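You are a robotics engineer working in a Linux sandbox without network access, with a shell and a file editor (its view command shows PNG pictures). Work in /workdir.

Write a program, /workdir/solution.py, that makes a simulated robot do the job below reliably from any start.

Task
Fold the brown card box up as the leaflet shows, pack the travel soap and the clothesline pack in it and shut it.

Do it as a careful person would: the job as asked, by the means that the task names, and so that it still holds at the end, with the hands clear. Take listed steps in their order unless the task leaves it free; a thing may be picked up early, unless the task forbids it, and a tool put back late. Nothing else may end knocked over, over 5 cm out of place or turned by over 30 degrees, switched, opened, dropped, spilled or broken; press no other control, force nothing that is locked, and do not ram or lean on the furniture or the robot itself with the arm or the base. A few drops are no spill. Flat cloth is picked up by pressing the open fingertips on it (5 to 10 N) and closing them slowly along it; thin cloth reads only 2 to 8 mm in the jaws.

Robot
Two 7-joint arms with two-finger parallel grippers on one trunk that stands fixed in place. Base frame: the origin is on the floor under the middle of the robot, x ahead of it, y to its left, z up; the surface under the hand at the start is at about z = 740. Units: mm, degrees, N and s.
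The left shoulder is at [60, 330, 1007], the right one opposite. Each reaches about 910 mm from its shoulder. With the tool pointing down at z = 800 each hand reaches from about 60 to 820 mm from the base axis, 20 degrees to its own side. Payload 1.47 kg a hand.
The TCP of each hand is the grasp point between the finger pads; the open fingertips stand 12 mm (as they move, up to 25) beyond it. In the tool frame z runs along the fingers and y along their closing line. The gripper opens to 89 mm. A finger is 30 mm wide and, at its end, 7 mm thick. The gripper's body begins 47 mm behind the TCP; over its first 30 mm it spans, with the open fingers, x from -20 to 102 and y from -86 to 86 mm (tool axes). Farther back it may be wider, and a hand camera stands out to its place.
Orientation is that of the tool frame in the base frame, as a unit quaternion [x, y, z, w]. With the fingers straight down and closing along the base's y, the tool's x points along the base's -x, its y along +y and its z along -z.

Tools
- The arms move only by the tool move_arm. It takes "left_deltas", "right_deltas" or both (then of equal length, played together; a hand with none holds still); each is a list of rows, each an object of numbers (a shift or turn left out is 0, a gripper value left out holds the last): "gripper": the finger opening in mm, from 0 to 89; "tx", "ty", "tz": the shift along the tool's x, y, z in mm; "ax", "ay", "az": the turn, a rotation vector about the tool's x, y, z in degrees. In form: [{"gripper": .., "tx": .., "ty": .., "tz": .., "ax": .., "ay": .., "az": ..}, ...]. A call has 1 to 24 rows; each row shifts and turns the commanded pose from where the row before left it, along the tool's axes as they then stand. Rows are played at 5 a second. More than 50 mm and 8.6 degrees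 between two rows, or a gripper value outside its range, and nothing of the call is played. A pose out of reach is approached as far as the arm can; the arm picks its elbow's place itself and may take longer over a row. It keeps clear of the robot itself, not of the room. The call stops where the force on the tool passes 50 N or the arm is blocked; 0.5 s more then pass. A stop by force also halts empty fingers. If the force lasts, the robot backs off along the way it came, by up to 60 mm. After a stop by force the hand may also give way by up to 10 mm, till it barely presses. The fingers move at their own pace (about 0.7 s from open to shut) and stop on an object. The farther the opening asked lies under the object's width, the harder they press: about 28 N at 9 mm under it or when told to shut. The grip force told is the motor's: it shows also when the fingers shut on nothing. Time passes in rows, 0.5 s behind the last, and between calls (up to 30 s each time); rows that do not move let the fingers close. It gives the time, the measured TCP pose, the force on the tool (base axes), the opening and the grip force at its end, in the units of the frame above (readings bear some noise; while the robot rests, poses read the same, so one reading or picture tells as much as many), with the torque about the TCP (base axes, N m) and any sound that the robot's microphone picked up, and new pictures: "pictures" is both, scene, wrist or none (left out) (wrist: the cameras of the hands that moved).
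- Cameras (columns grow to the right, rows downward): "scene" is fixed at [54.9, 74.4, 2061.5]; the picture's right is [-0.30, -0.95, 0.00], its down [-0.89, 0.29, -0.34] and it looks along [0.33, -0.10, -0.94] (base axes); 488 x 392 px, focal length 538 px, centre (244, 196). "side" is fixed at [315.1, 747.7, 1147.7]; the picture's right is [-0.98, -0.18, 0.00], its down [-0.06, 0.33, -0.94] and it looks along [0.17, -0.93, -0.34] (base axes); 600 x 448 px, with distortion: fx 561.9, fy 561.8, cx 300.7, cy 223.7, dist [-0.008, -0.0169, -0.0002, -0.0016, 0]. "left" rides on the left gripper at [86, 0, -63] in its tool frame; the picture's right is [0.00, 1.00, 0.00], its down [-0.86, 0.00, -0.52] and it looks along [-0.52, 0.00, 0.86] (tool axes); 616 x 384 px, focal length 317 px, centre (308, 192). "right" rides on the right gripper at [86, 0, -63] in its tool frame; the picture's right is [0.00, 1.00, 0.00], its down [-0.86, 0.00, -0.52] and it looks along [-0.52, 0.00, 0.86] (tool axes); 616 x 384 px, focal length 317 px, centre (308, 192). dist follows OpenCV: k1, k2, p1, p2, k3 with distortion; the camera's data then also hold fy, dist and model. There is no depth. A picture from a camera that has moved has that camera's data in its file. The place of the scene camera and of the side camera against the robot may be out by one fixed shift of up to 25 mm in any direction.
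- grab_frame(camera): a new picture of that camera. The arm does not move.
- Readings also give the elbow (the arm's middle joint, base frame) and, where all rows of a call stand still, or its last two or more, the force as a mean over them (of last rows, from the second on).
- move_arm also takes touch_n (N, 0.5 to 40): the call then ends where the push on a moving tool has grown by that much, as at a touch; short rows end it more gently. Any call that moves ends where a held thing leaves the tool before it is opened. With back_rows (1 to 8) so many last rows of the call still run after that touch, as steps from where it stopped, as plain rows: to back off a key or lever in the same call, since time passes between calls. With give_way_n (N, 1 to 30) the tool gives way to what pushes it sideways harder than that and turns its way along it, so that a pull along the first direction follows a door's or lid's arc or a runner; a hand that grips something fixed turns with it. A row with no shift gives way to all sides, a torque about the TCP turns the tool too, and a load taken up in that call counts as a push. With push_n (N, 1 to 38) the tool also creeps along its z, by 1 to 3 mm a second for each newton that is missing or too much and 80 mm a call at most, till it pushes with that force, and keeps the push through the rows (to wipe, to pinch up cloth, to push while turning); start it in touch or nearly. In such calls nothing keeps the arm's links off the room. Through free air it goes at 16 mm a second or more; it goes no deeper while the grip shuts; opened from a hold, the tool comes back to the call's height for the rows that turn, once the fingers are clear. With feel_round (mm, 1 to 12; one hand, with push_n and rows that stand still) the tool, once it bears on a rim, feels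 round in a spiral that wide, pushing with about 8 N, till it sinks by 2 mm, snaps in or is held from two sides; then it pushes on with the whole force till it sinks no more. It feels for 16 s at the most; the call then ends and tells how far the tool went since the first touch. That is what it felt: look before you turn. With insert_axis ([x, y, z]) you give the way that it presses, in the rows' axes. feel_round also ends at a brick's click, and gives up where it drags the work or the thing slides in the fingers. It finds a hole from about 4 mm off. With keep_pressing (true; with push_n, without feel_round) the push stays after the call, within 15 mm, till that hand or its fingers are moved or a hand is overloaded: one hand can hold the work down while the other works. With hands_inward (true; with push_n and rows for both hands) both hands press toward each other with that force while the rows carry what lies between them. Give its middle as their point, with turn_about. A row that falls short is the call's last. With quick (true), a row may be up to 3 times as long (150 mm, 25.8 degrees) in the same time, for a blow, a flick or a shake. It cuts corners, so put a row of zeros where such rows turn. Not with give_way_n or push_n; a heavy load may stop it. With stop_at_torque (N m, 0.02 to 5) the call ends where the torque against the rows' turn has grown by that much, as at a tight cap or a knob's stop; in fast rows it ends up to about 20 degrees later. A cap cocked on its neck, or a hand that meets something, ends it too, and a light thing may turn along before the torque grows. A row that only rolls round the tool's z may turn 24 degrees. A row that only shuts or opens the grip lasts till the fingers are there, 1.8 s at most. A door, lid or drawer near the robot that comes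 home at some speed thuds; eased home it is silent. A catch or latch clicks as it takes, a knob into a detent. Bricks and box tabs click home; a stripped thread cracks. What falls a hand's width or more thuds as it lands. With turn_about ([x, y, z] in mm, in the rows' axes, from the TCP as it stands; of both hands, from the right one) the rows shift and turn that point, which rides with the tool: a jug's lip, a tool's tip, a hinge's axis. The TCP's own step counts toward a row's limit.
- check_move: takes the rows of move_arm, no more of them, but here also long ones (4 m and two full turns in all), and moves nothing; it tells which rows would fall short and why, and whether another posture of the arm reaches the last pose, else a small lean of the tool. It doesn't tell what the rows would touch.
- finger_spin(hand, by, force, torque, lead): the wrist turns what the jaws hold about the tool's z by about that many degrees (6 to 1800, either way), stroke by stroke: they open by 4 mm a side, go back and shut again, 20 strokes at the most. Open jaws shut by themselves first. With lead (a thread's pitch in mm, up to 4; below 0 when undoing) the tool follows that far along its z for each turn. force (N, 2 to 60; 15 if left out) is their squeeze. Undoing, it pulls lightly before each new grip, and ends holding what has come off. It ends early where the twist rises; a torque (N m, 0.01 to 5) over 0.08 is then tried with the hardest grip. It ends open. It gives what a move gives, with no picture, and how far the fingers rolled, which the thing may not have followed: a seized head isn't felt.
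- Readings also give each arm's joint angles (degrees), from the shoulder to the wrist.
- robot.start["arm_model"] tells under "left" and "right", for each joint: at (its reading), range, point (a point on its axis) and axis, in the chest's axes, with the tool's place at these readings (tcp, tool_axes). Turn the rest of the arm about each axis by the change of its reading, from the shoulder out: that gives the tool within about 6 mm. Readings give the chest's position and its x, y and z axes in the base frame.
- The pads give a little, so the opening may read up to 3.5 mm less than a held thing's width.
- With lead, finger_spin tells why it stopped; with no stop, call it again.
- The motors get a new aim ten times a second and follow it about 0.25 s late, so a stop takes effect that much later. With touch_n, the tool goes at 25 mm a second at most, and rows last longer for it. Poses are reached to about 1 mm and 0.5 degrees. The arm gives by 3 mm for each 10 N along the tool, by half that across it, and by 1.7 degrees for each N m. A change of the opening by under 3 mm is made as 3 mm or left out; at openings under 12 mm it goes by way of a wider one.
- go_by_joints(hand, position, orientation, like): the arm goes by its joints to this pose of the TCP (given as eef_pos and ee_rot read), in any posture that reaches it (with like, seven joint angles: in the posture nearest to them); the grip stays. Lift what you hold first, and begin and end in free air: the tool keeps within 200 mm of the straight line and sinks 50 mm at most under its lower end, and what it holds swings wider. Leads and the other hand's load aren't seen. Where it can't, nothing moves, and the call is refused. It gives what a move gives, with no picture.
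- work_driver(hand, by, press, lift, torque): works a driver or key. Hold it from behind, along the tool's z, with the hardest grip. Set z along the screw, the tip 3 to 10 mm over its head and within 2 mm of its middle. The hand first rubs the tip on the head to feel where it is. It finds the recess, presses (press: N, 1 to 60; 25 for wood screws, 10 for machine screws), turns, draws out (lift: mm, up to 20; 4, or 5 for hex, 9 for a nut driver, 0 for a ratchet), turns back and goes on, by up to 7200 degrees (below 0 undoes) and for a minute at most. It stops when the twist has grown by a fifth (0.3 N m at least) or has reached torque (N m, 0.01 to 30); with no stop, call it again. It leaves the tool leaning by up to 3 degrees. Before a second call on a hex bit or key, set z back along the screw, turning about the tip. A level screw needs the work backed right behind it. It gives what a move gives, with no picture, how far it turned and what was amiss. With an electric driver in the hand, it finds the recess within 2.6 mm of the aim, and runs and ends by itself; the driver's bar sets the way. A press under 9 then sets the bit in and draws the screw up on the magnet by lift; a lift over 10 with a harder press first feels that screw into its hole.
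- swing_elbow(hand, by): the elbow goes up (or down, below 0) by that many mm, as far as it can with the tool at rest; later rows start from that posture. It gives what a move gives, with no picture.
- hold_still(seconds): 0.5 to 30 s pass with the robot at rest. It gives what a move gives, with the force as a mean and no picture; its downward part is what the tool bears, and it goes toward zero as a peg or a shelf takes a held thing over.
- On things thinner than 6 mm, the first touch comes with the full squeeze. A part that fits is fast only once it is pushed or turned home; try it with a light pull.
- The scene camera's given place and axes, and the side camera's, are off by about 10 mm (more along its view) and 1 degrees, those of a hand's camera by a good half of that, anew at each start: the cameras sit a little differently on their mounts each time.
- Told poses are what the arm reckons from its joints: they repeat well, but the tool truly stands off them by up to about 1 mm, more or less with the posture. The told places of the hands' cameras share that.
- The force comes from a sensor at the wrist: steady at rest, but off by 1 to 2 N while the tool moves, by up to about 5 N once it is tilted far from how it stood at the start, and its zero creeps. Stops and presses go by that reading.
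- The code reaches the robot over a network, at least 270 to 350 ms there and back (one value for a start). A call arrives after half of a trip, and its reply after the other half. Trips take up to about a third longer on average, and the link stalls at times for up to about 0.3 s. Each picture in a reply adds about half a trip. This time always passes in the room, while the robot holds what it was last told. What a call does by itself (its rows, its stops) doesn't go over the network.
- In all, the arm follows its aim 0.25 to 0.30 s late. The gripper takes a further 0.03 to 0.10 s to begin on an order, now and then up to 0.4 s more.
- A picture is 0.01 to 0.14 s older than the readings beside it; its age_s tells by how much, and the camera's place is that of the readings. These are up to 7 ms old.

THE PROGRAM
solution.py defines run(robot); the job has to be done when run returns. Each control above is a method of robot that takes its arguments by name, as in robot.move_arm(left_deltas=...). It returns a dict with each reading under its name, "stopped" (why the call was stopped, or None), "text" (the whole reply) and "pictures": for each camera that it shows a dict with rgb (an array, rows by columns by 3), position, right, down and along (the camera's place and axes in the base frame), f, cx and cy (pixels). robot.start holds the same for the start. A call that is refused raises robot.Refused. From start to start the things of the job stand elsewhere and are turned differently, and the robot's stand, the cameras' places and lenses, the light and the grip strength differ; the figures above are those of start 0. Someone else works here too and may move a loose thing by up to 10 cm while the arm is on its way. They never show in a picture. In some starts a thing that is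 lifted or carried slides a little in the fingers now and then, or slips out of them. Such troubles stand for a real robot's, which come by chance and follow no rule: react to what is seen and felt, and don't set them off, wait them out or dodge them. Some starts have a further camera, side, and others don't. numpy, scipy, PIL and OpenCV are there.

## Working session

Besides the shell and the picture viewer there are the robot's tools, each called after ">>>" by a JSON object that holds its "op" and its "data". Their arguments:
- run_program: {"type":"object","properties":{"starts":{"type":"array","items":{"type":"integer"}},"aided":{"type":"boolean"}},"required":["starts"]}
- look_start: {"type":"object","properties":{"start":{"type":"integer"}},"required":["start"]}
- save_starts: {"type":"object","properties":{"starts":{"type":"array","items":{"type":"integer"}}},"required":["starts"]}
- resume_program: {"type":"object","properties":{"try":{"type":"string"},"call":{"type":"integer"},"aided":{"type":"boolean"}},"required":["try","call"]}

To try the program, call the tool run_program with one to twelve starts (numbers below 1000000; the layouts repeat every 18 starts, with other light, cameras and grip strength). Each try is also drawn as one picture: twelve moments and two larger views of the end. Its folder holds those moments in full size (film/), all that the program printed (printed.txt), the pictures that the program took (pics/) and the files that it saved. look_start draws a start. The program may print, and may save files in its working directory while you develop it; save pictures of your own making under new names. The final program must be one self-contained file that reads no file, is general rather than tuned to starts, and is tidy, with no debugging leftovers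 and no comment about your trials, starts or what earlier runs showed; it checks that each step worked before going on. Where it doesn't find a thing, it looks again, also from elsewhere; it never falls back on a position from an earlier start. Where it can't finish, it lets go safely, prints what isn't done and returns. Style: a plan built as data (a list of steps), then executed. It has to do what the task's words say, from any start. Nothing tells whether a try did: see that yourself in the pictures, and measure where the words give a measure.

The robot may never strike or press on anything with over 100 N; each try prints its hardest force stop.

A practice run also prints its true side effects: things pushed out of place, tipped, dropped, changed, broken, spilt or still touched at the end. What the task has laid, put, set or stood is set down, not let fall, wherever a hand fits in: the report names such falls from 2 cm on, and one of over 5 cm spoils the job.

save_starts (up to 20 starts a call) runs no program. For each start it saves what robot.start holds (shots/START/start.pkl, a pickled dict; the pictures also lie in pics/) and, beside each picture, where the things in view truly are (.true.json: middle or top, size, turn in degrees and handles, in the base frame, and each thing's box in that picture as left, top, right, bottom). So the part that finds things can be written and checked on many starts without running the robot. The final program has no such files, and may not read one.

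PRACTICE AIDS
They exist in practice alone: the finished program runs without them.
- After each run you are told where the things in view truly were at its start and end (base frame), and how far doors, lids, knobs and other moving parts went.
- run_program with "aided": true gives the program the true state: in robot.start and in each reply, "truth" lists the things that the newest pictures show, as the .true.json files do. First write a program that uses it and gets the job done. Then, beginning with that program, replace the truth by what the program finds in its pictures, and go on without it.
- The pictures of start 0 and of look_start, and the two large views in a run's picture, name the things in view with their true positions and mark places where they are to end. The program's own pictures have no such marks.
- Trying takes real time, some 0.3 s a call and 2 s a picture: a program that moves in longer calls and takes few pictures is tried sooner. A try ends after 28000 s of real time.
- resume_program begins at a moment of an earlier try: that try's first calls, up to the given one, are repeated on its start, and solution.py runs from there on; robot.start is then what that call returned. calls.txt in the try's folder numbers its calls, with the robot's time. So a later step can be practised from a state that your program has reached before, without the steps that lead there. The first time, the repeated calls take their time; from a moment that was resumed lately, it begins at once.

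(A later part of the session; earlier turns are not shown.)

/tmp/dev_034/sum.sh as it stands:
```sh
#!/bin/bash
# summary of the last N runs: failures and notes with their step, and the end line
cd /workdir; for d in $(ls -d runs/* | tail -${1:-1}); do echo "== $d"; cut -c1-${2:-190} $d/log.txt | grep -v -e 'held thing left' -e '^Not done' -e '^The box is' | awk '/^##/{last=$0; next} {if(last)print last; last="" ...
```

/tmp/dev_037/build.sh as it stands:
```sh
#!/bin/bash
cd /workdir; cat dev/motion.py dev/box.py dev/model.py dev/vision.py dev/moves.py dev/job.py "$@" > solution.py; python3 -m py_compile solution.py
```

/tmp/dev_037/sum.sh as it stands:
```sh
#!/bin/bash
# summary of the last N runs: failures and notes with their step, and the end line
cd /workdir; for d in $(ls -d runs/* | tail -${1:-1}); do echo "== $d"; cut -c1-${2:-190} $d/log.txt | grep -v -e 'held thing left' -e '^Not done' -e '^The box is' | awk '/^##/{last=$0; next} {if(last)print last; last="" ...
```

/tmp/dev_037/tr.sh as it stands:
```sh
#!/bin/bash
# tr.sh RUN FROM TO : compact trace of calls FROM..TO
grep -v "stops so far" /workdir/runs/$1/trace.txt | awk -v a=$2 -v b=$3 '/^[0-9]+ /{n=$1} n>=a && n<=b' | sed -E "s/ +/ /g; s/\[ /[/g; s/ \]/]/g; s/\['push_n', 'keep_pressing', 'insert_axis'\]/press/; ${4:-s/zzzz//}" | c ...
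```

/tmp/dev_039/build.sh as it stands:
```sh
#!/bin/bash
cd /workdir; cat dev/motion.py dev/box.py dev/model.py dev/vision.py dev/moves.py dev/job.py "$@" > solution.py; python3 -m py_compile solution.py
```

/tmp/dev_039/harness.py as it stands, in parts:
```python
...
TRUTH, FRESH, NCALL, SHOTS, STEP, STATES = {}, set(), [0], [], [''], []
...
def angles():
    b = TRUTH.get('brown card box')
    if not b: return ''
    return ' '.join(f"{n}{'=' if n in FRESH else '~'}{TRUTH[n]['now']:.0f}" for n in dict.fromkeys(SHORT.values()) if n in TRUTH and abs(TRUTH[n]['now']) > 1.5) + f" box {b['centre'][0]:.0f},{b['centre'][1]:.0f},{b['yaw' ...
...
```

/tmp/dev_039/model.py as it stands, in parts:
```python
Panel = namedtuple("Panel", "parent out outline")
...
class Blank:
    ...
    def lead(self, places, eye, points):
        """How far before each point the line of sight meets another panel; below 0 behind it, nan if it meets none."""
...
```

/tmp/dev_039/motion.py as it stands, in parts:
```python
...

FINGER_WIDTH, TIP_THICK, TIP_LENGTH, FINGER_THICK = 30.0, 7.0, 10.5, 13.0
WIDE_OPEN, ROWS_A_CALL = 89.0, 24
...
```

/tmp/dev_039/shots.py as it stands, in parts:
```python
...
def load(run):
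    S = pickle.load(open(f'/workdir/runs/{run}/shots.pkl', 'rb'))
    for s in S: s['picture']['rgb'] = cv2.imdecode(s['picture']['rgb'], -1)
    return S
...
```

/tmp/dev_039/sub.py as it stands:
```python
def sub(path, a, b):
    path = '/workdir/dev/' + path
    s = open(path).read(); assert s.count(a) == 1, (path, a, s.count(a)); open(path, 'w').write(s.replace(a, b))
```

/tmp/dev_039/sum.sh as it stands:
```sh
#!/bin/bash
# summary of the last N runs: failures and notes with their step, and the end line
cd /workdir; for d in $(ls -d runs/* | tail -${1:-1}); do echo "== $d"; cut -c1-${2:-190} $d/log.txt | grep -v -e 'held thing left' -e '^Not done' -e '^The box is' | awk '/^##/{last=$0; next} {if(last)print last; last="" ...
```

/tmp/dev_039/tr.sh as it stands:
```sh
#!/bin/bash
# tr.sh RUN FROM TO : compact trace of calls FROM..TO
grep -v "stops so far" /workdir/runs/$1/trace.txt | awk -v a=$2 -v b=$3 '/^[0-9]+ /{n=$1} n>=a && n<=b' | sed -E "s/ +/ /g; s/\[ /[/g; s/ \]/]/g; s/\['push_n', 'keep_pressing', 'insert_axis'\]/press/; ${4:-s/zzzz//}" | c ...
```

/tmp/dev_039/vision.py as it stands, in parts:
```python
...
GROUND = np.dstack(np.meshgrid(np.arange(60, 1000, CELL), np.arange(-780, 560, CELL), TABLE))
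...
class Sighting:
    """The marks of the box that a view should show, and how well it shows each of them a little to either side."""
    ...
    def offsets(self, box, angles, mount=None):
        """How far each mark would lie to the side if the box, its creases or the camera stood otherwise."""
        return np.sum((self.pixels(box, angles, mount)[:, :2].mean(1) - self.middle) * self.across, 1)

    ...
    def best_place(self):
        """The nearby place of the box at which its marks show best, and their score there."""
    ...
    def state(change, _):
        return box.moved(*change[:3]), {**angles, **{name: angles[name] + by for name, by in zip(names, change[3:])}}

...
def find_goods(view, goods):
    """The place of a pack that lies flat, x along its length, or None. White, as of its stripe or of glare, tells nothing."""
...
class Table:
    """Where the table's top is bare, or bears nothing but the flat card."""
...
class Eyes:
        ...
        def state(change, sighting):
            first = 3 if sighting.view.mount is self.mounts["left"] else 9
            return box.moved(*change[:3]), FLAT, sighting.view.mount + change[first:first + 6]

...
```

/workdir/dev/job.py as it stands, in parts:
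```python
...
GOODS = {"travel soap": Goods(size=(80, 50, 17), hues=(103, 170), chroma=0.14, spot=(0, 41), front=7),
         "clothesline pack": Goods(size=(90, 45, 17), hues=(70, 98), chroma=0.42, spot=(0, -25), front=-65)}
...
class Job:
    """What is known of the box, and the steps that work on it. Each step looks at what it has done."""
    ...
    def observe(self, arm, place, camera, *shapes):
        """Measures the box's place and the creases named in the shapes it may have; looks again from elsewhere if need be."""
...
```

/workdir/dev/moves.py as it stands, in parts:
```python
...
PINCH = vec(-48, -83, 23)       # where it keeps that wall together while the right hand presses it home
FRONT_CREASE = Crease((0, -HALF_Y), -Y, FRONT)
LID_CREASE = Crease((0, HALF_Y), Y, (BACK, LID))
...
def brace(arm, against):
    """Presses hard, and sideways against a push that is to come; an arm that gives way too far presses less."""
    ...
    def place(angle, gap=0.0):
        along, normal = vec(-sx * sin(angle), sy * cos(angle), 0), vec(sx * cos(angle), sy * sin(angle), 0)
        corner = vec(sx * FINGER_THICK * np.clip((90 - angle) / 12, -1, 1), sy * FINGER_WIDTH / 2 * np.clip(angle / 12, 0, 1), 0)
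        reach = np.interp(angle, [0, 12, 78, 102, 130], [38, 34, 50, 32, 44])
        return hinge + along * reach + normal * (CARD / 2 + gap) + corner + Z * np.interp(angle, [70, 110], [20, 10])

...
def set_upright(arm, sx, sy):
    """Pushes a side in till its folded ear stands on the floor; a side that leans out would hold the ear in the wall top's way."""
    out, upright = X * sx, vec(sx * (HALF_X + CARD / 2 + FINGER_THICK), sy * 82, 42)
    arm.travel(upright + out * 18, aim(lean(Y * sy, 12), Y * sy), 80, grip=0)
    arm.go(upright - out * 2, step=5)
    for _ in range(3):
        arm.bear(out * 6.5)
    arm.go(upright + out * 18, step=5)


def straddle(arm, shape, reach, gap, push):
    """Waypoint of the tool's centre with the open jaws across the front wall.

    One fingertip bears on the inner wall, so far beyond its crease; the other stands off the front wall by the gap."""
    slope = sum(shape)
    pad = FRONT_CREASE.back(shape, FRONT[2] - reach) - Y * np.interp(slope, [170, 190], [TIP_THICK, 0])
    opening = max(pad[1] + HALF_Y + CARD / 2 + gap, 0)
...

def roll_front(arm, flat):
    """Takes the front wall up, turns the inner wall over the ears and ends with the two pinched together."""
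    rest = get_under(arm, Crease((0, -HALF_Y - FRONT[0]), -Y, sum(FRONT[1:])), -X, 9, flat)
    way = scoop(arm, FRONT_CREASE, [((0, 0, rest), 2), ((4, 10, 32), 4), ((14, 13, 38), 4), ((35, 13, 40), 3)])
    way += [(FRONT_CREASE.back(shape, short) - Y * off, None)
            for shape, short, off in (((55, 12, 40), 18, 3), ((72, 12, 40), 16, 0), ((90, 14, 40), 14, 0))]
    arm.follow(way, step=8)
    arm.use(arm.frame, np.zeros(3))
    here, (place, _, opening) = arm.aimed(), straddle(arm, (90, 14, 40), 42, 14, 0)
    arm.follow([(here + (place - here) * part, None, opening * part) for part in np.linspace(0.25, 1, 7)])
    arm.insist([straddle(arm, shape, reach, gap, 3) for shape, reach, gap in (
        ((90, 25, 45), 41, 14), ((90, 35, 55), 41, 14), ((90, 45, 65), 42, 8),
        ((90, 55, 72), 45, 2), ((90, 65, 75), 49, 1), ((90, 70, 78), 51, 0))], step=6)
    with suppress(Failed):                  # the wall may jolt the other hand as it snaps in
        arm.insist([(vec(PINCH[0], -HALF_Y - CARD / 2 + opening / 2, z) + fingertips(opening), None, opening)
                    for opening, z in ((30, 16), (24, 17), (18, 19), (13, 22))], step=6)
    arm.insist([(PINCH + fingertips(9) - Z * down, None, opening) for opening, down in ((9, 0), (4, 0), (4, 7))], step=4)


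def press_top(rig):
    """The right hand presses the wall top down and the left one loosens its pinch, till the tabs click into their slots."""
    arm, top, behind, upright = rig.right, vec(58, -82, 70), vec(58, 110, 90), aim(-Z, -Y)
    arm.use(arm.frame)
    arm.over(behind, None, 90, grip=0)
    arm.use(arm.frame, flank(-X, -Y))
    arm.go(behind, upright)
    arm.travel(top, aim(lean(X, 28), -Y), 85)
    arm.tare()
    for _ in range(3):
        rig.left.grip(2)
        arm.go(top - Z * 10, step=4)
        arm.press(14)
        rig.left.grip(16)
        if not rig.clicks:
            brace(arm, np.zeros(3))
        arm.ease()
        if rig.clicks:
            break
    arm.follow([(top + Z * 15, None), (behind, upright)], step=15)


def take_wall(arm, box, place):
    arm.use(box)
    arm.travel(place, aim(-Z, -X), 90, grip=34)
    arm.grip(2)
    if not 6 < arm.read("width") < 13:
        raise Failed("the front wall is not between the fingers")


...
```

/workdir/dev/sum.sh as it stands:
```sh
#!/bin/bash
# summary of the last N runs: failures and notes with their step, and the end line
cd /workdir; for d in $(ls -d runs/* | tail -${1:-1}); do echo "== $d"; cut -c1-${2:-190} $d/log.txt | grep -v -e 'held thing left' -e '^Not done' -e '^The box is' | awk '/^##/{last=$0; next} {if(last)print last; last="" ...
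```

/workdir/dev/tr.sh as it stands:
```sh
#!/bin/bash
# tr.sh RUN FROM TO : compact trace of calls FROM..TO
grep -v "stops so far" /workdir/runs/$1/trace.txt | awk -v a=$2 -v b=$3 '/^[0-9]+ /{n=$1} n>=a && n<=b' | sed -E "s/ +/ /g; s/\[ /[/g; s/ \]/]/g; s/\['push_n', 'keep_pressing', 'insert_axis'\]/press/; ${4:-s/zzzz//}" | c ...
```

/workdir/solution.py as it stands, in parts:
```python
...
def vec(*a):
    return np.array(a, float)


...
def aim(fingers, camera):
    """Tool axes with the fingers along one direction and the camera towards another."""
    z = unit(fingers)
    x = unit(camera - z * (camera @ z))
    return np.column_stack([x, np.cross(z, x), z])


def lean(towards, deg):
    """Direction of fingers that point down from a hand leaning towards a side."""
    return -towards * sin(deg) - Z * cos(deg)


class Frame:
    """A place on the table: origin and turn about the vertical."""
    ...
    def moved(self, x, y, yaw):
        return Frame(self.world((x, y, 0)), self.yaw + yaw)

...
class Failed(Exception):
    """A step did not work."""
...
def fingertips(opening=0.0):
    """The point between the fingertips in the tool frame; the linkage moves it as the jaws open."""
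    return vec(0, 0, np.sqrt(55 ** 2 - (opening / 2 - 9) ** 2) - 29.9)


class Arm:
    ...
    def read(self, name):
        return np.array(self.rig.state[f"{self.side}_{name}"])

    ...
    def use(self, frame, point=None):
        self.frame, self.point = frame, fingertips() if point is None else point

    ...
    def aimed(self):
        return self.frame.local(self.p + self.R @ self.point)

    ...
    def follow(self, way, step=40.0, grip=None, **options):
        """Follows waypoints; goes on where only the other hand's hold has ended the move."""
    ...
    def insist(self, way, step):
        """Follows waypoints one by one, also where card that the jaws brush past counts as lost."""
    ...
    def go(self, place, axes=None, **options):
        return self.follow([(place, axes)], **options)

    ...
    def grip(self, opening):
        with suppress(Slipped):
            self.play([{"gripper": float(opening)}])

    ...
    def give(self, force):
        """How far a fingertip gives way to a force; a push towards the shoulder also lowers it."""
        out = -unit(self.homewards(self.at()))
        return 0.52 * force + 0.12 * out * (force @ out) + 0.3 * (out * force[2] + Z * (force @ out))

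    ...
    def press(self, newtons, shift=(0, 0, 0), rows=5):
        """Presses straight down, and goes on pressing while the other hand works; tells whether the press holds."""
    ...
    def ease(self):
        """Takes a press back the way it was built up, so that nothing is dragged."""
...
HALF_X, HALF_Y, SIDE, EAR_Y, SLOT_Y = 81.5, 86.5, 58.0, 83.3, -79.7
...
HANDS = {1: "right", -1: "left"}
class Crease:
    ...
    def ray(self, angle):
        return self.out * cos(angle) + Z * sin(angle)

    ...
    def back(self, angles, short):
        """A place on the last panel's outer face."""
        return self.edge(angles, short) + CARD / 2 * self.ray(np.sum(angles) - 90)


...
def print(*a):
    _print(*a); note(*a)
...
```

```bash
cd /workdir; rm -rf /tmp/dev_039; cp -r dev /tmp/dev_039; for d in runs/039_*; do printf "%s: " $(basename $d); grep "^## " $d/log.txt | grep -E "fold the left back|fold the right back|hold the floor down with the right|right front ear|roll the" | sed -E 's/.*\| R.([0-9]+) L.([0-9]+).*/\1,\2/' | tr '\n' ' '; grep "^## roll" $d/log.txt | sed -E 's/.*(rb.*) box.*/\1/'; done; dev/sum.sh 4 170 14; grep -v "stops so far" runs/039_start25/trace.txt | awk '/^# ## fold the left front ear/{on=1} /^# ## fold the right front/{on=0} on' | sed -E 's/ +/ /g; s/\[ /[/g; s/ \]/]/g; s/q4=[0-9]+ q7=-?[0-9]+//; s/ box.*//; s/ d\[[^]]*\]//; s/H\[[^]]*\]//; s/rb.[0-9]+ lb.[0-9]+//' | cut -c1-130
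```

```text
039_start22: 87,87 87,87 87,87 87,88 88,88 rb=89 lb=88 rf=88 lf=86
039_start25: 88,87 88,87 88,87 88,87 88,87 rb=88 lb=88 rf=88 lf=88
039_start32: 87,86 87,86 88,86 88,86 88,86 rb=90 lb=88 rf=89 lf=86
039_start33: 87,86 87,87 87,87 87,87 88,87 rb=87 lb=86 rf=87 lf=89
== runs/039_start22
## slide the card into reach of both hands | call 6 t 9 |  box 495,-295,165
   fit[5] 495,-294,165.3 d[ 0.4 -0.8  0.3] q=0.31 0.2s
   fit[7] 469,-281,176.1 d[ 0.6 -0.3  0.1] q=0.34 0.1s
   fit[9] 463,-280,178.8 d[ 0.3 -1.3 -0.2] q=0.34 0.2s
## measure the cameras' mounts on the card | call 29 t 63 |  box 463,-281,179
   fit[11] 462,-279,178.8 d[ 0.6 -1.5 -0.2] q=0.33 0.1s
## hold the floor down with the left hand | call 39 t 81 |  box 463,-281,179
   fit[16] 461,-279,179.1 d[ 2.4 -1.8  0.1] q=0.33 0.1s
   fit[17] 464,-281,178.9 d[ 0.3 -0.7 -0.1] q=0.30 0.3s
## fold the right side up | call 50 t 108 |  box 464,-282,179
   fit[18] 465,-281,179.1 d[-0.5 -0.9  0.1] q=0.36 R=86.9/87 0.6s
## fold the left side up | call 74 t 175 | R=87 rb=-12 rf=-12 box 464,-282,179
   fit[19] 465,-281,179.0 d[-0.6 -0.7 -0. ] q=0.41 L=87.9/87 1.1s
## fold the left back ear in | call 97 t 242 | R=87 L=87 rb=-12 lb=-13 rf=-12 lf=-13 box 464,-282,179
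== runs/039_start25
## slide the card into reach of both hands | call 6 t 9 |  box 449,-111,-161
   fit[5] 451,-111,198.9 d[-1.7  0.9 -0.1] q=0.35 0.1s
   fit[7] 461,-148,183.1 d[-0.8  0.4  0.1] q=0.36 0.1s
## measure the cameras' mounts on the card | call 19 t 40 |  box 460,-148,-177
   fit[9] 461,-148,183.0 d[-0.8  0.4  0. ] q=0.36 0.4s
## hold the floor down with the left hand | call 29 t 57 |  box 460,-148,-177
   fit[14] 460,-148,183.2 d[0.  0.  0.2] q=0.32 0.1s
   fit[15] 461,-149,183.0 d[-1.   0.1 -0. ] q=0.32 0.3s
## fold the right side up | call 39 t 81 |  box 460,-149,-177
   fit[16] 462,-149,183.3 d[-1.   0.8  0.3] q=0.37 R=87.3/88 0.4s
## fold the left side up | call 62 t 144 | R=88 rb=-13 rf=-13 box 461,-148,-177
   fit[17] 462,-148,183.3 d[-1.   0.4  0.3] q=0.43 L=87.2/87 0.5s
## fold the left back ear in | call 85 t 208 | R=88 L=87 rb=-13 lb=-11 rf=-13 lf=-11 box 461,-148,-177
   fit[18] 462,-148,183.3 d[-1.2  0.6  0.3] q=0.41 lb=88.8/88 L=87.8/87 0.8s
== runs/039_start32
## slide the card into reach of both hands | call 6 t 9 |  box 523,-153,172
   fit[5] 524,-153,172.1 d[-1.1 -0.4  0.1] q=0.28 6.7s
   fit[7] 489,-178,178.8 d[-0.9 -0.3 -0.2] q=0.31 0.3s
## measure the cameras' mounts on the card | call 19 t 47 |  box 488,-178,179
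   fit[9] 489,-178,178.8 d[-1.2 -0.4 -0.2] q=0.31 0.2s
## hold the floor down with the left hand | call 29 t 65 |  box 488,-178,179
   fit[14] 488,-177,178.8 d[-0.4 -1.4 -0.2] q=0.33 0.1s
   fit[15] 490,-179,178.6 d[-0.1 -0.2 -0.4] q=0.30 0.3s
## fold the right side up | call 39 t 89 |  box 490,-179,179
   fit[16] 491,-178,178.8 d[-1.2 -0.7 -0.2] q=0.32 R=87.2/87 0.7s
## fold the left side up | call 61 t 155 | R=87 rb=-13 rf=-13 box 490,-179,179
   fit[17] 490,-178,178.6 d[-0.4 -0.6 -0.4] q=0.34 L=86.3/86 0.6s
## fold the left back ear in | call 84 t 222 | R=87 L=86 rb=-13 lb=-9 rf=-13 lf=-9 box 490,-179,179
   fit[18] 490,-179,178.6 d[-0.4 -0.4 -0.4] q=0.36 lb=88.4/88 L=86.5/86 0.8s
== runs/039_start33
## slide the card into reach of both hands | call 7 t 11 |  box 380,-285,-180
   fit[5] 379,-286,179.7 d[ 0.6  1.1 -0.3] q=0.35 0.1s
   fit[7] 443,-295,179.9 d[ 1.2  1.3 -0.1] q=0.34 0.1s
## measure the cameras' mounts on the card | call 20 t 42 |  box 444,-294,-180
   fit[9] 443,-295,179.9 d[ 1.2  1.3 -0.1] q=0.33 0.4s
## hold the floor down with the left hand | call 30 t 60 |  box 444,-294,-180
   fit[14] 444,-296,180.1 d[0.3 1.9 0.1] q=0.34 0.1s
   fit[15] 444,-298,179.8 d[ 1.   2.1 -0.2] q=0.32 0.2s
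## fold the right side up | call 40 t 86 |  box 445,-296,-180
   fit[16] 445,-298,180.1 d[1.3 1.8 0.1] q=0.35 R=87.3/87 0.5s
## fold the left side up | call 63 t 152 | R=87 rb=-12 rf=-12 box 446,-296,-180
   fit[17] 445,-298,180.1 d[0.3 0.8 0.1] q=0.38 L=87.5/86 0.5s
## fold the left back ear in | call 86 t 220 | R=87 L=86 rb=-12 lb=-11 rf=-12 lf=-11 box 445,-297,-180
   fit[18] 444,-298,180.1 d[0.6 0.6 0.1] q=0.41 lb=86.2/86 L=87.8/87 0.9s
# ## fold the left front ear in | call 131 t 309 | R=88 L=87  rf=-13 lf=-11
132 move l [-133.5 -121. 89.3] F[0.3 -0.3 -0.2] w0.0   R=88 L=87  rf=-13 lf=-11
133 move ['touch_n'] l [-133.9 -121.5 19.7] F[0.2 -0.4 0.] w0.0   R=88 L=87  rf=-13 lf=-11
134 move l [-33.8 -78.3 8.6] F[0.2 -1. 0.2] w0.0   R=88 L=90  rf=-13 lf=117
135 move l [-51.8 -58.5 9.4] F[0.9 -0.6 0.7] w0.0   R=88 L=82  rf=-13 lf=150
136 hold ['seconds']  R=88 L=81  rf=-13 lf=150
137 move l [-52.7 -119.8 9.] F[-0. -0.3 -0.1] w0.0   R=88 L=81  rf=-13 lf=88
138 move l [-53.1 -119.9 80.2] F[-0.1 -0.2 -0.4] w0.0   R=88 L=81  rf=-13 lf=88
139 move l [-114. -81.3 81.2] F[-0.2 0.2 -0.1] w0.0   R=88 L=81  rf=-13 lf=88
140 move ['touch_n'] l [-114.1 -81.1 42.9] F[0.1 -0.5 0.3] w0.0   R=88 L=81  rf=-13 lf=88
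141 move l [-93.8 -81.1 43.2] F[-0.7 -0.7 -0.4] w0.0   R=88 L=92  rf=-13 lf=88
142 move l [-93.3 -81.8 43.1] F[-4.8 0.8 0.1] w0.0   R=88 L=92  rf=-13 lf=88
143 move l [-93.2 -81.9 43.2] F[-6.6 1.5 -0.2] w0.0   R=88 L=92  rf=-13 lf=88
144 move l [-93. -82.1 43.2] F[-5. -0. 0.3] w0.0   R=88 L=92  rf=-13 lf=88
145 move l [-113.8 -80.7 42.4] F[0.1 -0.5 -0.3] w0.0   R=88 L=87  rf=-13 lf=88
146 move l [-114.2 -85.6 198.9] F[-0. -0.2 0.] w0.0   R=88 L=87  rf=-13 lf=88
147 move l [-0.6 -60.3 199.3] F[-0. -0.7 0.] w88.8   R=88 L=87  rf=-13 lf=88
148 grab ['camera']  R=88 L=87  rf=-13 lf=88
# fit[22] 463,-148,183.5 q=0.46 lf=89.2/88 L=88.6/87 1.0s
```

```bash
cd /workdir && cat > /tmp/e1.py <<'EOF'
exec(open('/workdir/dev/sub.py').read())
sub('moves.py', '''    arm.insist([(PINCH + fingertips(9) - Z * down, None, opening) for opening, down in ((9, 0), (4, 0), (4, 7))], step=4)
''', '''    arm.insist([(PINCH + fingertips(9) - Z * down, None, opening) for opening, down in ((9, 0), (4, 0), (4, 7))], step=4)
    check_pinch(arm)
''')
sub('moves.py', '''    arm.grip(2)
    if not 6 < arm.read("width") < 13:
        raise Failed("the front wall is not between the fingers")
''', '''    arm.grip(2)
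    check_pinch(arm)
''')
sub('moves.py', '''def roll_front(arm, flat):''', '''def check_pinch(arm):
    if not 6 < arm.read("width") < 14:
        raise Failed("the rolled front wall is not between the fingers")


def roll_front(arm, flat):''')
EOF
python3 /tmp/e1.py && sed -i "s/grep -v -e 'held thing left'/grep -v -e ' fit\\\\[' -e 'held thing left'/" dev/sum.sh && dev/build.sh && cat > dev/unused.py <<'EOF'
import ast, re, sys
src = open('/workdir/solution.py').read(); tree = ast.parse(src)
names = set()
for n in ast.walk(tree):
    if isinstance(n, (ast.FunctionDef, ast.ClassDef)): names.add(n.name)
    elif isinstance(n, ast.Name) and isinstance(n.ctx, ast.Store): names.add(n.id)
    elif isinstance(n, ast.alias): names.add((n.asname or n.name))
    elif isinstance(n, ast.arg): names.add(n.arg)
    elif isinstance(n, ast.Attribute) and isinstance(n.ctx, ast.Store): names.add(n.attr)
used = {n.id for n in ast.walk(tree) if isinstance(n, ast.Name) and isinstance(n.ctx, ast.Load)} | {n.attr for n in ast.walk(tree) if isinstance(n, ast.Attribute) and isinstance(n.ctx, ast.Load)}
print('unused:', sorted(names - used))
for f in ast.walk(tree):
    if isinstance(f, ast.FunctionDef):
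        st = {n.id for n in ast.walk(f) if isinstance(n, ast.Name) and isinstance(n.ctx, ast.Store)} | {a.arg for a in f.args.args}
        ld = {n.id for n in ast.walk(f) if isinstance(n, ast.Name) and isinstance(n.ctx, ast.Load)}
        if st - ld - {'_', 'self'}: print(f.name, st - ld - {'_', 'self'})
print(len(src.splitlines()), 'lines; longest', max(map(len, src.splitlines())), '; over 130:', sum(len(l) > 130 for l in src.splitlines()))
EOF
python3 dev/unused.py; grep -n "open(\|truth\|pickle" solution.py; dev/sum.sh 4 170 8
```

```text
unused: ['TIP_LENGTH', '_', 'run']
1353 lines; longest 138 ; over 130: 13
== runs/039_start22
## roll the front wall over the ears and press its tabs home | call 178 t 434 | R=88 L=88 rb=89 lb=88 rf=88 lf=86 box 466,-282,179
   >> 207 heard: click, click
## hold the lid down with the left hand | call 244 t 592 | R=90 L=90 rb=89 lb=88 rf=90 lf=90 F=90 T=82 I=97 B=4 D=-2 box 452,-131,179
   >> 254 stopped in row 7 (left hand): the arm was blocked; the commanded pose is now the measured one
## fold the lid's right wing | call 258 t 620 | R=90 L=90 rb=89 lb=88 rf~90 lf~90 F~90 T=82 I=97 B=4 box 452,-131,180 tilt 4
   >> 259 stopped in row 7 (left hand): the arm was blocked; the commanded pose is now the measured one
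## end | call 426 real 1318 | R=90 L=90 rb~90 lb~90 rf=90 lf=90 F=90 T=82 I=97 B~88 D=92 rw=93 lw=94 fl=88 box 453,-129,180
== runs/039_start25
## roll the front wall over the ears and press its tabs home | call 165 t 392 | R=88 L=87 rb=88 lb=88 rf=88 lf=88 box 462,-148,-176
   >> 208 heard: click, click
## end | call 423 real 1274 | R=90 L=89 rb~90 lb~89 rf=90 lf=90 F=90 T=84 I=95 B~88 D=92 rw=93 lw=93 fl=88 box 450,-17,-180
== runs/039_start32
## roll the front wall over the ears and press its tabs home | call 164 t 412 | R=88 L=86 rb=90 lb=88 rf=89 lf=86 box 493,-179,-180
   >> 203 heard: click, click
## pack the travel soap | call 340 t 837 | R=90 L=89 rb=90 lb=88 rf=90 lf=90 F=90 T=84 I=95 B~26 D~6 rw=92 lw~94 fl=62 box 483,-30,-180
pack the travel soap: the left hand met something on its way down
## end | call 427 real 1362 | R=90 L=89 rb~90 lb~90 rf=90 lf=90 F=90 T=84 I=95 B~90 D=90 rw=92 lw=94 fl=90 box 484,-29,-180
== runs/039_start33
## roll the front wall over the ears and press its tabs home | call 167 t 408 | R=88 L=87 rb=87 lb=86 rf=87 lf=89 box 446,-297,-180
   >> 208 heard: click, click
## fold the lid's right wing | call 254 t 618 | R=89 L=89 rb=87 lb=86 rf~90 lf~90 F~90 T=85 I=94 B=3 box 448,-146,-180 tilt 3
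   >> 255 stopped in row 7 (left hand): the arm was blocked; the commanded pose is now the measured one
## fold the lid's left wing | call 278 t 669 | R=89 L=89 rb=87 lb=86 rf~90 lf~90 F~90 T=85 I=94 B=3 rw=92 box 449,-146,-180 tilt 3
   >> 279 stopped in row 7 (left hand): the arm was blocked; the commanded pose is now the measured one
## end | call 423 real 1328 | R=89 L=89 rb~90 lb~90 rf=90 lf=90 F=90 T=85 I=95 B~90 D=90 rw=92 lw=94 fl=90 box 450,-145,180
```

```bash
cd /workdir && sed -i 's/^FINGER_WIDTH, TIP_THICK, TIP_LENGTH, FINGER_THICK = 30.0, 7.0, 10.5, 13.0/FINGER_WIDTH, TIP_THICK, FINGER_THICK = 30.0, 7.0, 13.0/' dev/motion.py && awk 'length>130{print FILENAME":"FNR": "$0}' dev/motion.py dev/box.py dev/model.py dev/vision.py dev/moves.py dev/job.py
```

```text
dev/model.py:21:         panels[f"{hand} side"] = Panel("floor", X * sx, vec((HALF_X, -EAR_Y), (rim, -EAR_Y), (rim, EAR_Y), (HALF_X, EAR_Y)) * (sx, 1))
dev/model.py:99:         shown = (kind >= 0) & ~(self.lead(places, eye, middle + np.einsum("nij,nj->ni", R, shift)) > np.where(kind == self.RIM, 0, 4))
dev/vision.py:105:         return inner - self.reach + (after - before) / np.maximum(4 * top - 2 * (before + after), 1e-6), np.maximum(top, 0) * whole
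dev/vision.py:113:         miss = np.concatenate([(s.offsets(*state(change, s)) - offset) * (weight > 0) for s, (offset, weight) in zip(sightings, targets)])
dev/vision.py:129:         box, _ = max((Sighting(view, box.moved(x, y, yaw), angles, 36).best_place() for x in shifts for y in shifts for yaw in turns),
dev/moves.py:66:     arm.follow([(foot + out * 16 + Z * max(arm.aimed()[2], 8), aim(lean(out, -3), camera)), (foot + out * 12 + Z * 8, None)], step=20)
dev/moves.py:144:     """Pushes a side in till its folded ear stands on the floor; a side that leans out would hold the ear in the wall top's way."""
dev/moves.py:160:     return pad + X * PINCH[0] - Y * opening / 2 - arm.give(FRONT_CREASE.ray(slope - 90) * push) + fingertips(opening), None, opening
dev/moves.py:261:         (LID_CREASE.back(shape, 40) + LID_CREASE.ray(sum(shape) - 90) * 5, aim(lean(Y, np.interp(sum(shape), [45, 140], [65, 28])), -X))
dev/job.py:74:         self.goods = {name: next(filter(None, (find_goods(view, goods) for view in views)), None) for name, goods in GOODS.items()}
dev/job.py:154:         self.angles.update({f"{HANDS[sx]} {word} ear": -12.0 for word in ("back", "front")})    # the flat walls push them outwards
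dev/job.py:180:             self.observe(self.left, (0, -150, 220), -Y, *(dict(zip(names, shape)) for shape in ((0, 10, 5), (50, 30, 70), (90, 85, 95))))
dev/job.py:300:         self.angles.update(dict.fromkeys(("back wall", "flap", "left wing", "right wing", "left back ear", "right back ear"), 89.0))
```

```bash
cd /workdir && cat > /tmp/e1.py <<'EOF'
exec(open('/workdir/dev/sub.py').read())
sub('moves.py', '''    for _ in range(3):
        rig.left.grip(2)
        arm.go(top - Z * 10, step=4)
        arm.press(14)
        rig.left.grip(16)
        if not rig.clicks:
            brace(arm, np.zeros(3))
        arm.ease()
        if rig.clicks:
            break
''', '''    arm.go(top - Z * 10, step=4)
    arm.press(14)
    for opening in (16, 2) * 4:             # a firm pinch brings the tabs over their slots, a loose one lets them sink
        if not rig.clicks:
            rig.left.grip(opening)
        if not rig.clicks:
            brace(arm, np.zeros(3))
    arm.ease()
''')
sub('moves.py', '"""The right hand presses the wall top down and the left one loosens its pinch, till the tabs click into their slots."""',
    '"""The right hand presses the wall top down while the left one works its pinch, till the tabs click into their slots."""')
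sub('model.py', '''        panels[f"{hand} side"] = Panel("floor", X * sx, vec((HALF_X, -EAR_Y), (rim, -EAR_Y), (rim, EAR_Y), (HALF_X, EAR_Y)) * (sx, 1))
''', '''        panels[f"{hand} side"] = Panel("floor", X * sx, vec(
            (HALF_X, -EAR_Y), (rim, -EAR_Y), (rim, EAR_Y), (HALF_X, EAR_Y)) * (sx, 1))
''')
sub('model.py', '''        shown = (kind >= 0) & ~(self.lead(places, eye, middle + np.einsum("nij,nj->ni", R, shift)) > np.where(kind == self.RIM, 0, 4))
''', '''        hidden = self.lead(places, eye, middle + np.einsum("nij,nj->ni", R, shift)) > np.where(kind == self.RIM, 0, 4)
        shown = (kind >= 0) & ~hidden
''')
sub('vision.py', '''        return inner - self.reach + (after - before) / np.maximum(4 * top - 2 * (before + after), 1e-6), np.maximum(top, 0) * whole
''', '''        fraction = (after - before) / np.maximum(4 * top - 2 * (before + after), 1e-6)
        return inner - self.reach + fraction, np.maximum(top, 0) * whole
''')
sub('vision.py', '''        miss = np.concatenate([(s.offsets(*state(change, s)) - offset) * (weight > 0) for s, (offset, weight) in zip(sightings, targets)])
''', '''        miss = np.concatenate([(s.offsets(*state(change, s)) - offset) * (weight > 0)
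                               for s, (offset, weight) in zip(sightings, targets)])
''')
sub('vision.py', '''        box, _ = max((Sighting(view, box.moved(x, y, yaw), angles, 36).best_place() for x in shifts for y in shifts for yaw in turns),
                     key=lambda place: place[1])
''', '''        starts = [box.moved(x, y, yaw) for x in shifts for y in shifts for yaw in turns]
        box, _ = max((Sighting(view, start, angles, 36).best_place() for start in starts), key=lambda place: place[1])
''')
sub('moves.py', '''    arm.follow([(foot + out * 16 + Z * max(arm.aimed()[2], 8), aim(lean(out, -3), camera)), (foot + out * 12 + Z * 8, None)], step=20)
''', '''    arm.follow([(foot + out * 16 + Z * max(arm.aimed()[2], 8), aim(lean(out, -3), camera)),
                (foot + out * 12 + Z * 8, None)], step=20)
''')
sub('moves.py', '"""Pushes a side in till its folded ear stands on the floor; a side that leans out would hold the ear in the wall top\'s way."""',
    '"""Pushes a side in till its folded ear stands on the floor; a raised ear would be in the wall top\'s way."""')
sub('moves.py', '''    return pad + X * PINCH[0] - Y * opening / 2 - arm.give(FRONT_CREASE.ray(slope - 90) * push) + fingertips(opening), None, opening
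''', '''    middle = pad + X * PINCH[0] - Y * opening / 2 - arm.give(FRONT_CREASE.ray(slope - 90) * push)
    return middle + fingertips(opening), None, opening
''')
sub('moves.py', '''        (LID_CREASE.back(shape, 40) + LID_CREASE.ray(sum(shape) - 90) * 5, aim(lean(Y, np.interp(sum(shape), [45, 140], [65, 28])), -X))
        for shape in shapes], step=12)
''', '''        (LID_CREASE.back(shape, 40) + LID_CREASE.ray(sum(shape) - 90) * 5,
         aim(lean(Y, np.interp(sum(shape), [45, 140], [65, 28])), -X)) for shape in shapes], step=12)
''')
sub('job.py', '''        self.goods = {name: next(filter(None, (find_goods(view, goods) for view in views)), None) for name, goods in GOODS.items()}
''', '''        for name, goods in GOODS.items():
            self.goods[name] = next(filter(None, (find_goods(view, goods) for view in views)), None)
''')
sub('job.py', '''        self.angles.update({f"{HANDS[sx]} {word} ear": -12.0 for word in ("back", "front")})    # the flat walls push them outwards
''', '''        self.angles.update({f"{HANDS[sx]} {word} ear": -12.0 for word in ("back", "front")})    # the flat walls push them out
''')
sub('job.py', '''            self.observe(self.left, (0, -150, 220), -Y, *(dict(zip(names, shape)) for shape in ((0, 10, 5), (50, 30, 70), (90, 85, 95))))
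''', '''            flat_sprung_or_rolled = ((0, 10, 5), (50, 30, 70), (90, 85, 95))
            self.observe(self.left, (0, -150, 220), -Y, *(dict(zip(names, shape)) for shape in flat_sprung_or_rolled))
''')
sub('job.py', '''        self.angles.update(dict.fromkeys(("back wall", "flap", "left wing", "right wing", "left back ear", "right back ear"), 89.0))
''', '''        upright = ("back wall", "flap", "left wing", "right wing", "left back ear", "right back ear")
        self.angles.update(dict.fromkeys(upright, 89.0))
''')
EOF
python3 /tmp/e1.py && cat > dev/resume.py <<'EOF'
"""python3 dev/resume.py RUN 'step text start' NSTEPS : dev build that goes on from the state before that step; prints the call."""
import sys, pickle, base64, subprocess
run, text, n = sys.argv[1], sys.argv[2], int(sys.argv[3])
states = pickle.load(open(f'/workdir/runs/{run}/state.pkl', 'rb'))
i = next(k for k, s in enumerate(states) if s['step'].startswith(text))
S = states[i - 1]
subprocess.run(['/workdir/dev/build.sh', 'dev/harness.py'], cwd='/workdir')
open('/workdir/solution.py', 'a').write(f'''
import base64
S = pickle.loads(base64.b64decode({base64.b64encode(pickle.dumps(S))!r}))
MODEL = S['model']
_plan, _init = build_plan, Job.__init__
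def build_plan(): return _plan()[{i}:{i + n}]
def init(self, robot):
    _init(self, robot)
    fr = lambda f: f and Frame(*f)
    self.box, self.goal, self.angles, self.goods = fr(S['box']), fr(S['goal']), S['angles'], {{k: fr(v) for k, v in S['goods'].items()}}
    self.table = Table.__new__(Table); self.table.taken = np.unpackbits(S['taken'])[:GROUND[..., 0].size].reshape(GROUND.shape[:2]).astype(np.float32)
    self.eyes.mounts, self.eyes.colours, self.rig.clicks = S['mounts'], S['colours'], S['clicks']
    for a, p, z in zip(self.rig.arms, S['preload'], S['zero']):
        a.preload, a.zero = p, z; a.use(self.box, fingertips() + X * 12 * (p is not None))
    NCALL[0] = S['call']
Job.__init__ = init
''')
print('resume at call', S['call'])
EOF
python3 dev/resume.py 038_start32 "roll the front" 1; sed -n 148,153p runs/038_start32/calls.txt | cut -c1-120
```

```text
resume at call 150
148 390.2 s move_arm
149 392.3 s move_arm
150 392.6 s grab_frame
151 395.9 s move_arm
152 398.2 s move_arm
153 401.5 s move_arm
```

>>> {"op": "resume_program", "data": {"try": "038_start32", "call": 150, "aided": true}}

```text
start 32: the program ran to its end; ended at 492 s after 48 calls; force stops 0; side effects: none; picture: runs/040_start32/film.png
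truly, at the start (base frame, mm): brown card box middle [523.0, -153.0, 741.0], turned 172.0 degrees; travel soap middle [465.0, 140.0, 753.0], turned -90.0 degrees; brown card box inside top [523.0, -155.0, 743.0], turned 172.0 degrees; clothesline pack middle [555.0, 140.0, 753.0], turned -90.0 degrees; blue goods tray middle [510.0, 140.0, 746.0], turned -90.0 degrees; brown card box inner wall middle [548.0, 25.0, 741.0], turned to -0.0 degrees (shut 90.0, open 0.0); brown card box right side middle [414.0, -138.0, 741.0], turned to -0.0 degrees (shut 90.0, open 0.0); brown card box right front ear middle [430.0, -26.0, 741.0], turned to -0.0 degrees (shut 90.0, open 0.0); brown card box right back ear middle [398.0, -249.0, 741.0], turned to 0.0 degrees (shut 90.0, open 0.0); brown card box wall top middle [544.0, -6.0, 741.0], turned to -0.0 degrees (shut 90.0, open 0.0); brown card box front wall middle [539.0, -38.0, 741.0], turned to -0.0 degrees (shut 90.0, open 0.0); brown card box back wall middle [507.0, -268.0, 741.0], turned to -0.0 degrees (shut 90.0, open 0.0); brown card box right lid wing middle [393.0, -367.0, 741.0], turned to 0.0 degrees (shut 90.0, open 0.0); brown card box left front ear middle [648.0, -57.0, 741.0], turned to -0.0 degrees (shut 90.0, open 0.0); brown card box lid middle [492.0, -377.0, 741.0], turned to 0.0 degrees (shut 90.0, open 0.0); brown card box left side middle [633.0, -169.0, 741.0], turned to -0.0 degrees (shut 90.0, open 0.0)
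truly, at the end (base frame, mm): brown card box middle [493.0, -176.0, 742.0], turned 179.0 degrees; travel soap middle [465.0, 140.0, 753.0], turned -90.0 degrees; brown card box inside top [493.0, -178.0, 743.0], turned 179.0 degrees; clothesline pack middle [555.0, 140.0, 753.0], turned -90.0 degrees; brown card box wall top middle [494.0, -93.0, 800.0], turned to 84.6 degrees (shut 90.0, open 0.0); brown card box front wall middle [494.0, -90.0, 771.0], turned to 89.5 degrees (shut 90.0, open 0.0); brown card box inner wall middle [494.0, -97.0, 771.0], turned to 94.6 degrees (shut 90.0, open 0.0); brown card box right front ear middle [442.0, -92.0, 771.0], turned to 89.6 degrees (shut 90.0, open 0.0); brown card box left front ear middle [547.0, -94.0, 771.0], turned to 89.6 degrees (shut 90.0, open 0.0); brown card box lid flap middle [487.0, -508.0, 742.0], turned to 0.0 degrees (shut 90.0, open 0.0); brown card box right side middle [411.0, -175.0, 771.0], turned to 89.7 degrees (shut 90.0, open 0.0); brown card box left side middle [575.0, -178.0, 771.0], turned to 89.3 degrees (shut 90.0, open 0.0); brown card box lid middle [488.0, -403.0, 741.0], turned to 0.2 degrees (shut 90.0, open 0.0); blue goods tray middle [510.0, 140.0, 746.0], turned -90.0 degrees; brown card box right lid wing middle [389.0, -404.0, 742.0], turned to 0.0 degrees (shut 90.0, open 0.0); brown card box left lid wing middle [588.0, -408.0, 742.0], turned to 0.0 degrees (shut 90.0, open 0.0)
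truly, parts that move: brown card box inner wall turns from 90 (shut) to 0 (open) degrees: -0 at the start, -0 to 109.2 on the way, 94.6 at the end; brown card box right side turns from 90 (shut) to 0 (open) degrees: -0 at the start, -0 to 146 on the way, 89.7 at the end; brown card box right front ear turns from 90 (shut) to 0 (open) degrees: -0 at the start, -27.1 to 149.7 on the way, 89.6 at the end; brown card box right back ear turns from 90 (shut) to 0 (open) degrees: 0 at the start, -27 to 150 on the way, 87.9 at the end; brown card box wall top turns from 90 (shut) to 0 (open) degrees: -0 at the start, -0.1 to 96.9 on the way, 84.6 at the end; brown card box front wall turns from 90 (shut) to 0 (open) degrees: -0 at the start, -0 to 90.6 on the way, 89.5 at the end; brown card box back wall turns from 90 (shut) to 0 (open) degrees: -0 at the start, -1.4 to 0.1 on the way, -0.2 at the end; brown card box right lid wing turns from 90 (shut) to 0 (open) degrees: 0 at the start, 0 to 0 on the way, 0 at the end
The box is folded, packed and shut.
```

```bash
cd /workdir && python3 dev/resume.py 038_start32 "roll the front" 1 && cat >> solution.py <<'EOF'
def roll_front(arm, flat): check_pinch(arm)
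S['call'] = 182
EOF
```

```text
resume at call 150
```

>>> {"op": "resume_program", "data": {"try": "038_start32", "call": 182, "aided": true}}

```text
start 32: the program ran to its end; ended at 505 s after 22 calls; force stops 0; side effects: none; picture: runs/041_start32/film.png
truly, at the start (base frame, mm): brown card box middle [523.0, -153.0, 741.0], turned 172.0 degrees; travel soap middle [465.0, 140.0, 753.0], turned -90.0 degrees; brown card box inside top [523.0, -155.0, 743.0], turned 172.0 degrees; clothesline pack middle [555.0, 140.0, 753.0], turned -90.0 degrees; blue goods tray middle [510.0, 140.0, 746.0], turned -90.0 degrees; brown card box inner wall middle [548.0, 25.0, 741.0], turned to -0.0 degrees (shut 90.0, open 0.0); brown card box right side middle [414.0, -138.0, 741.0], turned to -0.0 degrees (shut 90.0, open 0.0); brown card box right front ear middle [430.0, -26.0, 741.0], turned to -0.0 degrees (shut 90.0, open 0.0); brown card box right back ear middle [398.0, -249.0, 741.0], turned to 0.0 degrees (shut 90.0, open 0.0); brown card box wall top middle [544.0, -6.0, 741.0], turned to -0.0 degrees (shut 90.0, open 0.0); brown card box front wall middle [539.0, -38.0, 741.0], turned to -0.0 degrees (shut 90.0, open 0.0); brown card box back wall middle [507.0, -268.0, 741.0], turned to -0.0 degrees (shut 90.0, open 0.0); brown card box right lid wing middle [393.0, -367.0, 741.0], turned to 0.0 degrees (shut 90.0, open 0.0); brown card box left front ear middle [648.0, -57.0, 741.0], turned to -0.0 degrees (shut 90.0, open 0.0); brown card box lid middle [492.0, -377.0, 741.0], turned to 0.0 degrees (shut 90.0, open 0.0); brown card box left side middle [633.0, -169.0, 741.0], turned to -0.0 degrees (shut 90.0, open 0.0)
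truly, at the end (base frame, mm): brown card box middle [493.0, -176.0, 742.0], turned 179.0 degrees; travel soap middle [465.0, 140.0, 753.0], turned -90.0 degrees; brown card box inside top [493.0, -178.0, 743.0], turned 179.0 degrees; clothesline pack middle [555.0, 140.0, 753.0], turned -90.0 degrees; brown card box wall top middle [495.0, -93.0, 800.0], turned to 85.8 degrees (shut 90.0, open 0.0); brown card box front wall middle [495.0, -89.0, 771.0], turned to 89.5 degrees (shut 90.0, open 0.0); brown card box inner wall middle [495.0, -97.0, 771.0], turned to 93.5 degrees (shut 90.0, open 0.0); brown card box right front ear middle [442.0, -92.0, 771.0], turned to 89.6 degrees (shut 90.0, open 0.0); brown card box lid flap middle [489.0, -508.0, 742.0], turned to 0.0 degrees (shut 90.0, open 0.0); brown card box right side middle [411.0, -175.0, 771.0], turned to 89.1 degrees (shut 90.0, open 0.0); brown card box left side middle [575.0, -177.0, 771.0], turned to 89.1 degrees (shut 90.0, open 0.0); brown card box lid middle [490.0, -403.0, 741.0], turned to -0.0 degrees (shut 90.0, open 0.0); blue goods tray middle [510.0, 140.0, 746.0], turned -90.0 degrees; brown card box right lid wing middle [391.0, -405.0, 742.0], turned to 0.0 degrees (shut 90.0, open 0.0); brown card box left lid wing middle [590.0, -407.0, 742.0], turned to 0.0 degrees (shut 90.0, open 0.0); brown card box right back ear middle [440.0, -260.0, 771.0], turned to 87.9 degrees (shut 90.0, open 0.0)
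truly, parts that move: brown card box inner wall turns from 90 (shut) to 0 (open) degrees: -0 at the start, -0 to 120.7 on the way, 93.5 at the end; brown card box right side turns from 90 (shut) to 0 (open) degrees: -0 at the start, -0 to 89.1 on the way, 89.1 at the end; brown card box right front ear turns from 90 (shut) to 0 (open) degrees: -0 at the start, -0 to 96.9 on the way, 89.6 at the end; brown card box right back ear turns from 90 (shut) to 0 (open) degrees: 0 at the start, 0 to 87.9 on the way, 87.9 at the end; brown card box wall top turns from 90 (shut) to 0 (open) degrees: -0 at the start, -0 to 86.2 on the way, 85.8 at the end; brown card box front wall turns from 90 (shut) to 0 (open) degrees: -0 at the start, -0 to 90.6 on the way, 89.5 at the end; brown card box back wall turns from 90 (shut) to 0 (open) degrees: -0 at the start, -1.2 to -0 on the way, 0 at the end; brown card box right lid wing turns from 90 (shut) to 0 (open) degrees: 0 at the start, 0 to 0 on the way, 0 at the end
The box is folded, packed and shut.
```

```bash
cd /workdir && dev/tr.sh $(ls runs | tail -1) 183 230 's/q4=[0-9]+ q7=-?[0-9]+//; s/ box.*//; s/H\[[^]]*\]//; s/rb.[0-9]+ lb.[0-9]+//; s/ d\[[^]]*\]//' 130
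```

```text
183 move r [0.9 35. 22.3] F[-0.4 0.3 0.2] w0.0  R=88 L=88  rf=90 lf=90 F=90 T=60 I=120
184 move r [0.7 23.4 90.4] F[-0.2 0.1 0.2] w0.0  R=88 L=88  rf=90 lf=90 F=90 T=60 I=120
185 move r [59. 109.4 90.3] F[0. 0. 0.4] w0.0  R=88 L=88  rf=90 lf=90 F=90 T=60 I=119
186 move r [57.8 109.4 90.7] F[-1.2 1.3 -0.3] w0.0  R=88 L=88  rf=90 lf=90 F=90 T=60 I=119
187 move r [56.8 -80.3 83.9] F[-1.1 0.5 0.3] w0.0  R=88 L=88  rf=90 lf=90 F=90 T=60 I=119
188 move ['touch_n'] r [57.8 -81.4 69.] F[-0. 0.1 0.1] w0.0  R=88 L=88  rf=90 lf=90 F=90 T=60 I=119
189 move r [58. -82.1 61.6] F[1.8 1.1 5.] w0.0  R=88 L=88  rf=90 lf=90 F=90 T=61 I=119
190 move press r [57.9 -82.7 61.3] F[4.5 1.9 12.2] w0.0  R=88 L=88  rf=90 lf=90 F=90 T=61 I=118
191 move l [-48.5 -81.8 16.9] F[0.2 2.2 0.1] w16.8   R=88 L=88  rf=90 lf=90 F=90 T=65 I=109
192 move press r [57.5 -82.8 59.8] F[-3. 2.8 29.4] w0.0  R=88 L=88  rf=90 lf=90 F=90 T=70 I=105
193 move press r [57.5 -82.8 59.8] F[0.1 1. 29.8] w0.0  R=88 L=88  rf=90 lf=90 F=90 T=70 I=105
194 move l [-48.6 -83. 16.1] F[-0.3 0.4 -0.7] w9.4   R=88 L=89  rf=90 lf=90 F=90 T=74 I=106
195 move l [-48.3 -83. 16.3] F[0.1 0.2 -0.7] w15.7   R=89 L=89  rf=90 lf=90 F=90 T=86 I=93
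# >> 195 heard: click, click
196 move r [57.7 -82. 75.4] F[-0.4 0.2 -0.2] w0.0  R=89 L=89  rf=90 lf=90 F=90 T=86 I=94
197 move r [57.4 110.2 90.8] F[0.1 1.1 -0.4] w0.0  R=89 L=89  rf=90 lf=90 F=90 T=86 I=94
198 move l [-48.6 -82.9 16.1] F[0.2 0.3 -0.7] w33.6  R=89 L=89  rf=90 lf=90 F=90 T=86 I=94
199 move l [-48.2 -82.8 76.5] F[0.2 0.4 -0.3] w33.6  R=89 L=89  rf=90 lf=90 F=90 T=86 I=94
200 move r [50.1 110.4 220.7] F[-0. 1.1 -0.8] w0.0  R=89 L=89  rf=90 lf=90 F=90 T=86 I=94
201 move r [-1. 329.8 240.] F[-0.1 0.9 -0.6] w0.0  R=89 L=89  rf=90 lf=90 F=90 T=86 I=94
202 move l [-47.1 -82.7 219.8] F[0.3 0.3 -0.9] w33.6  R=89 L=89  rf=90 lf=90 F=90 T=86 I=94
203 move l [0.9 -149.6 219.6] F[0.2 0.2 -0.7] w88.9  R=89 L=89  rf=90 lf=90 F=90 T=86 I=94
204 grab ['camera'] R=89 L=89  rf=90 lf=90 F=90 T=86 I=94
# fit[0] 494,-176,179.2 q=0.37 F=89.4/90 0.3s
# The
# ## end | call 204 real 140 | R=89 L=89  rf=90 lf=90 F=90 T=86 I=94
```

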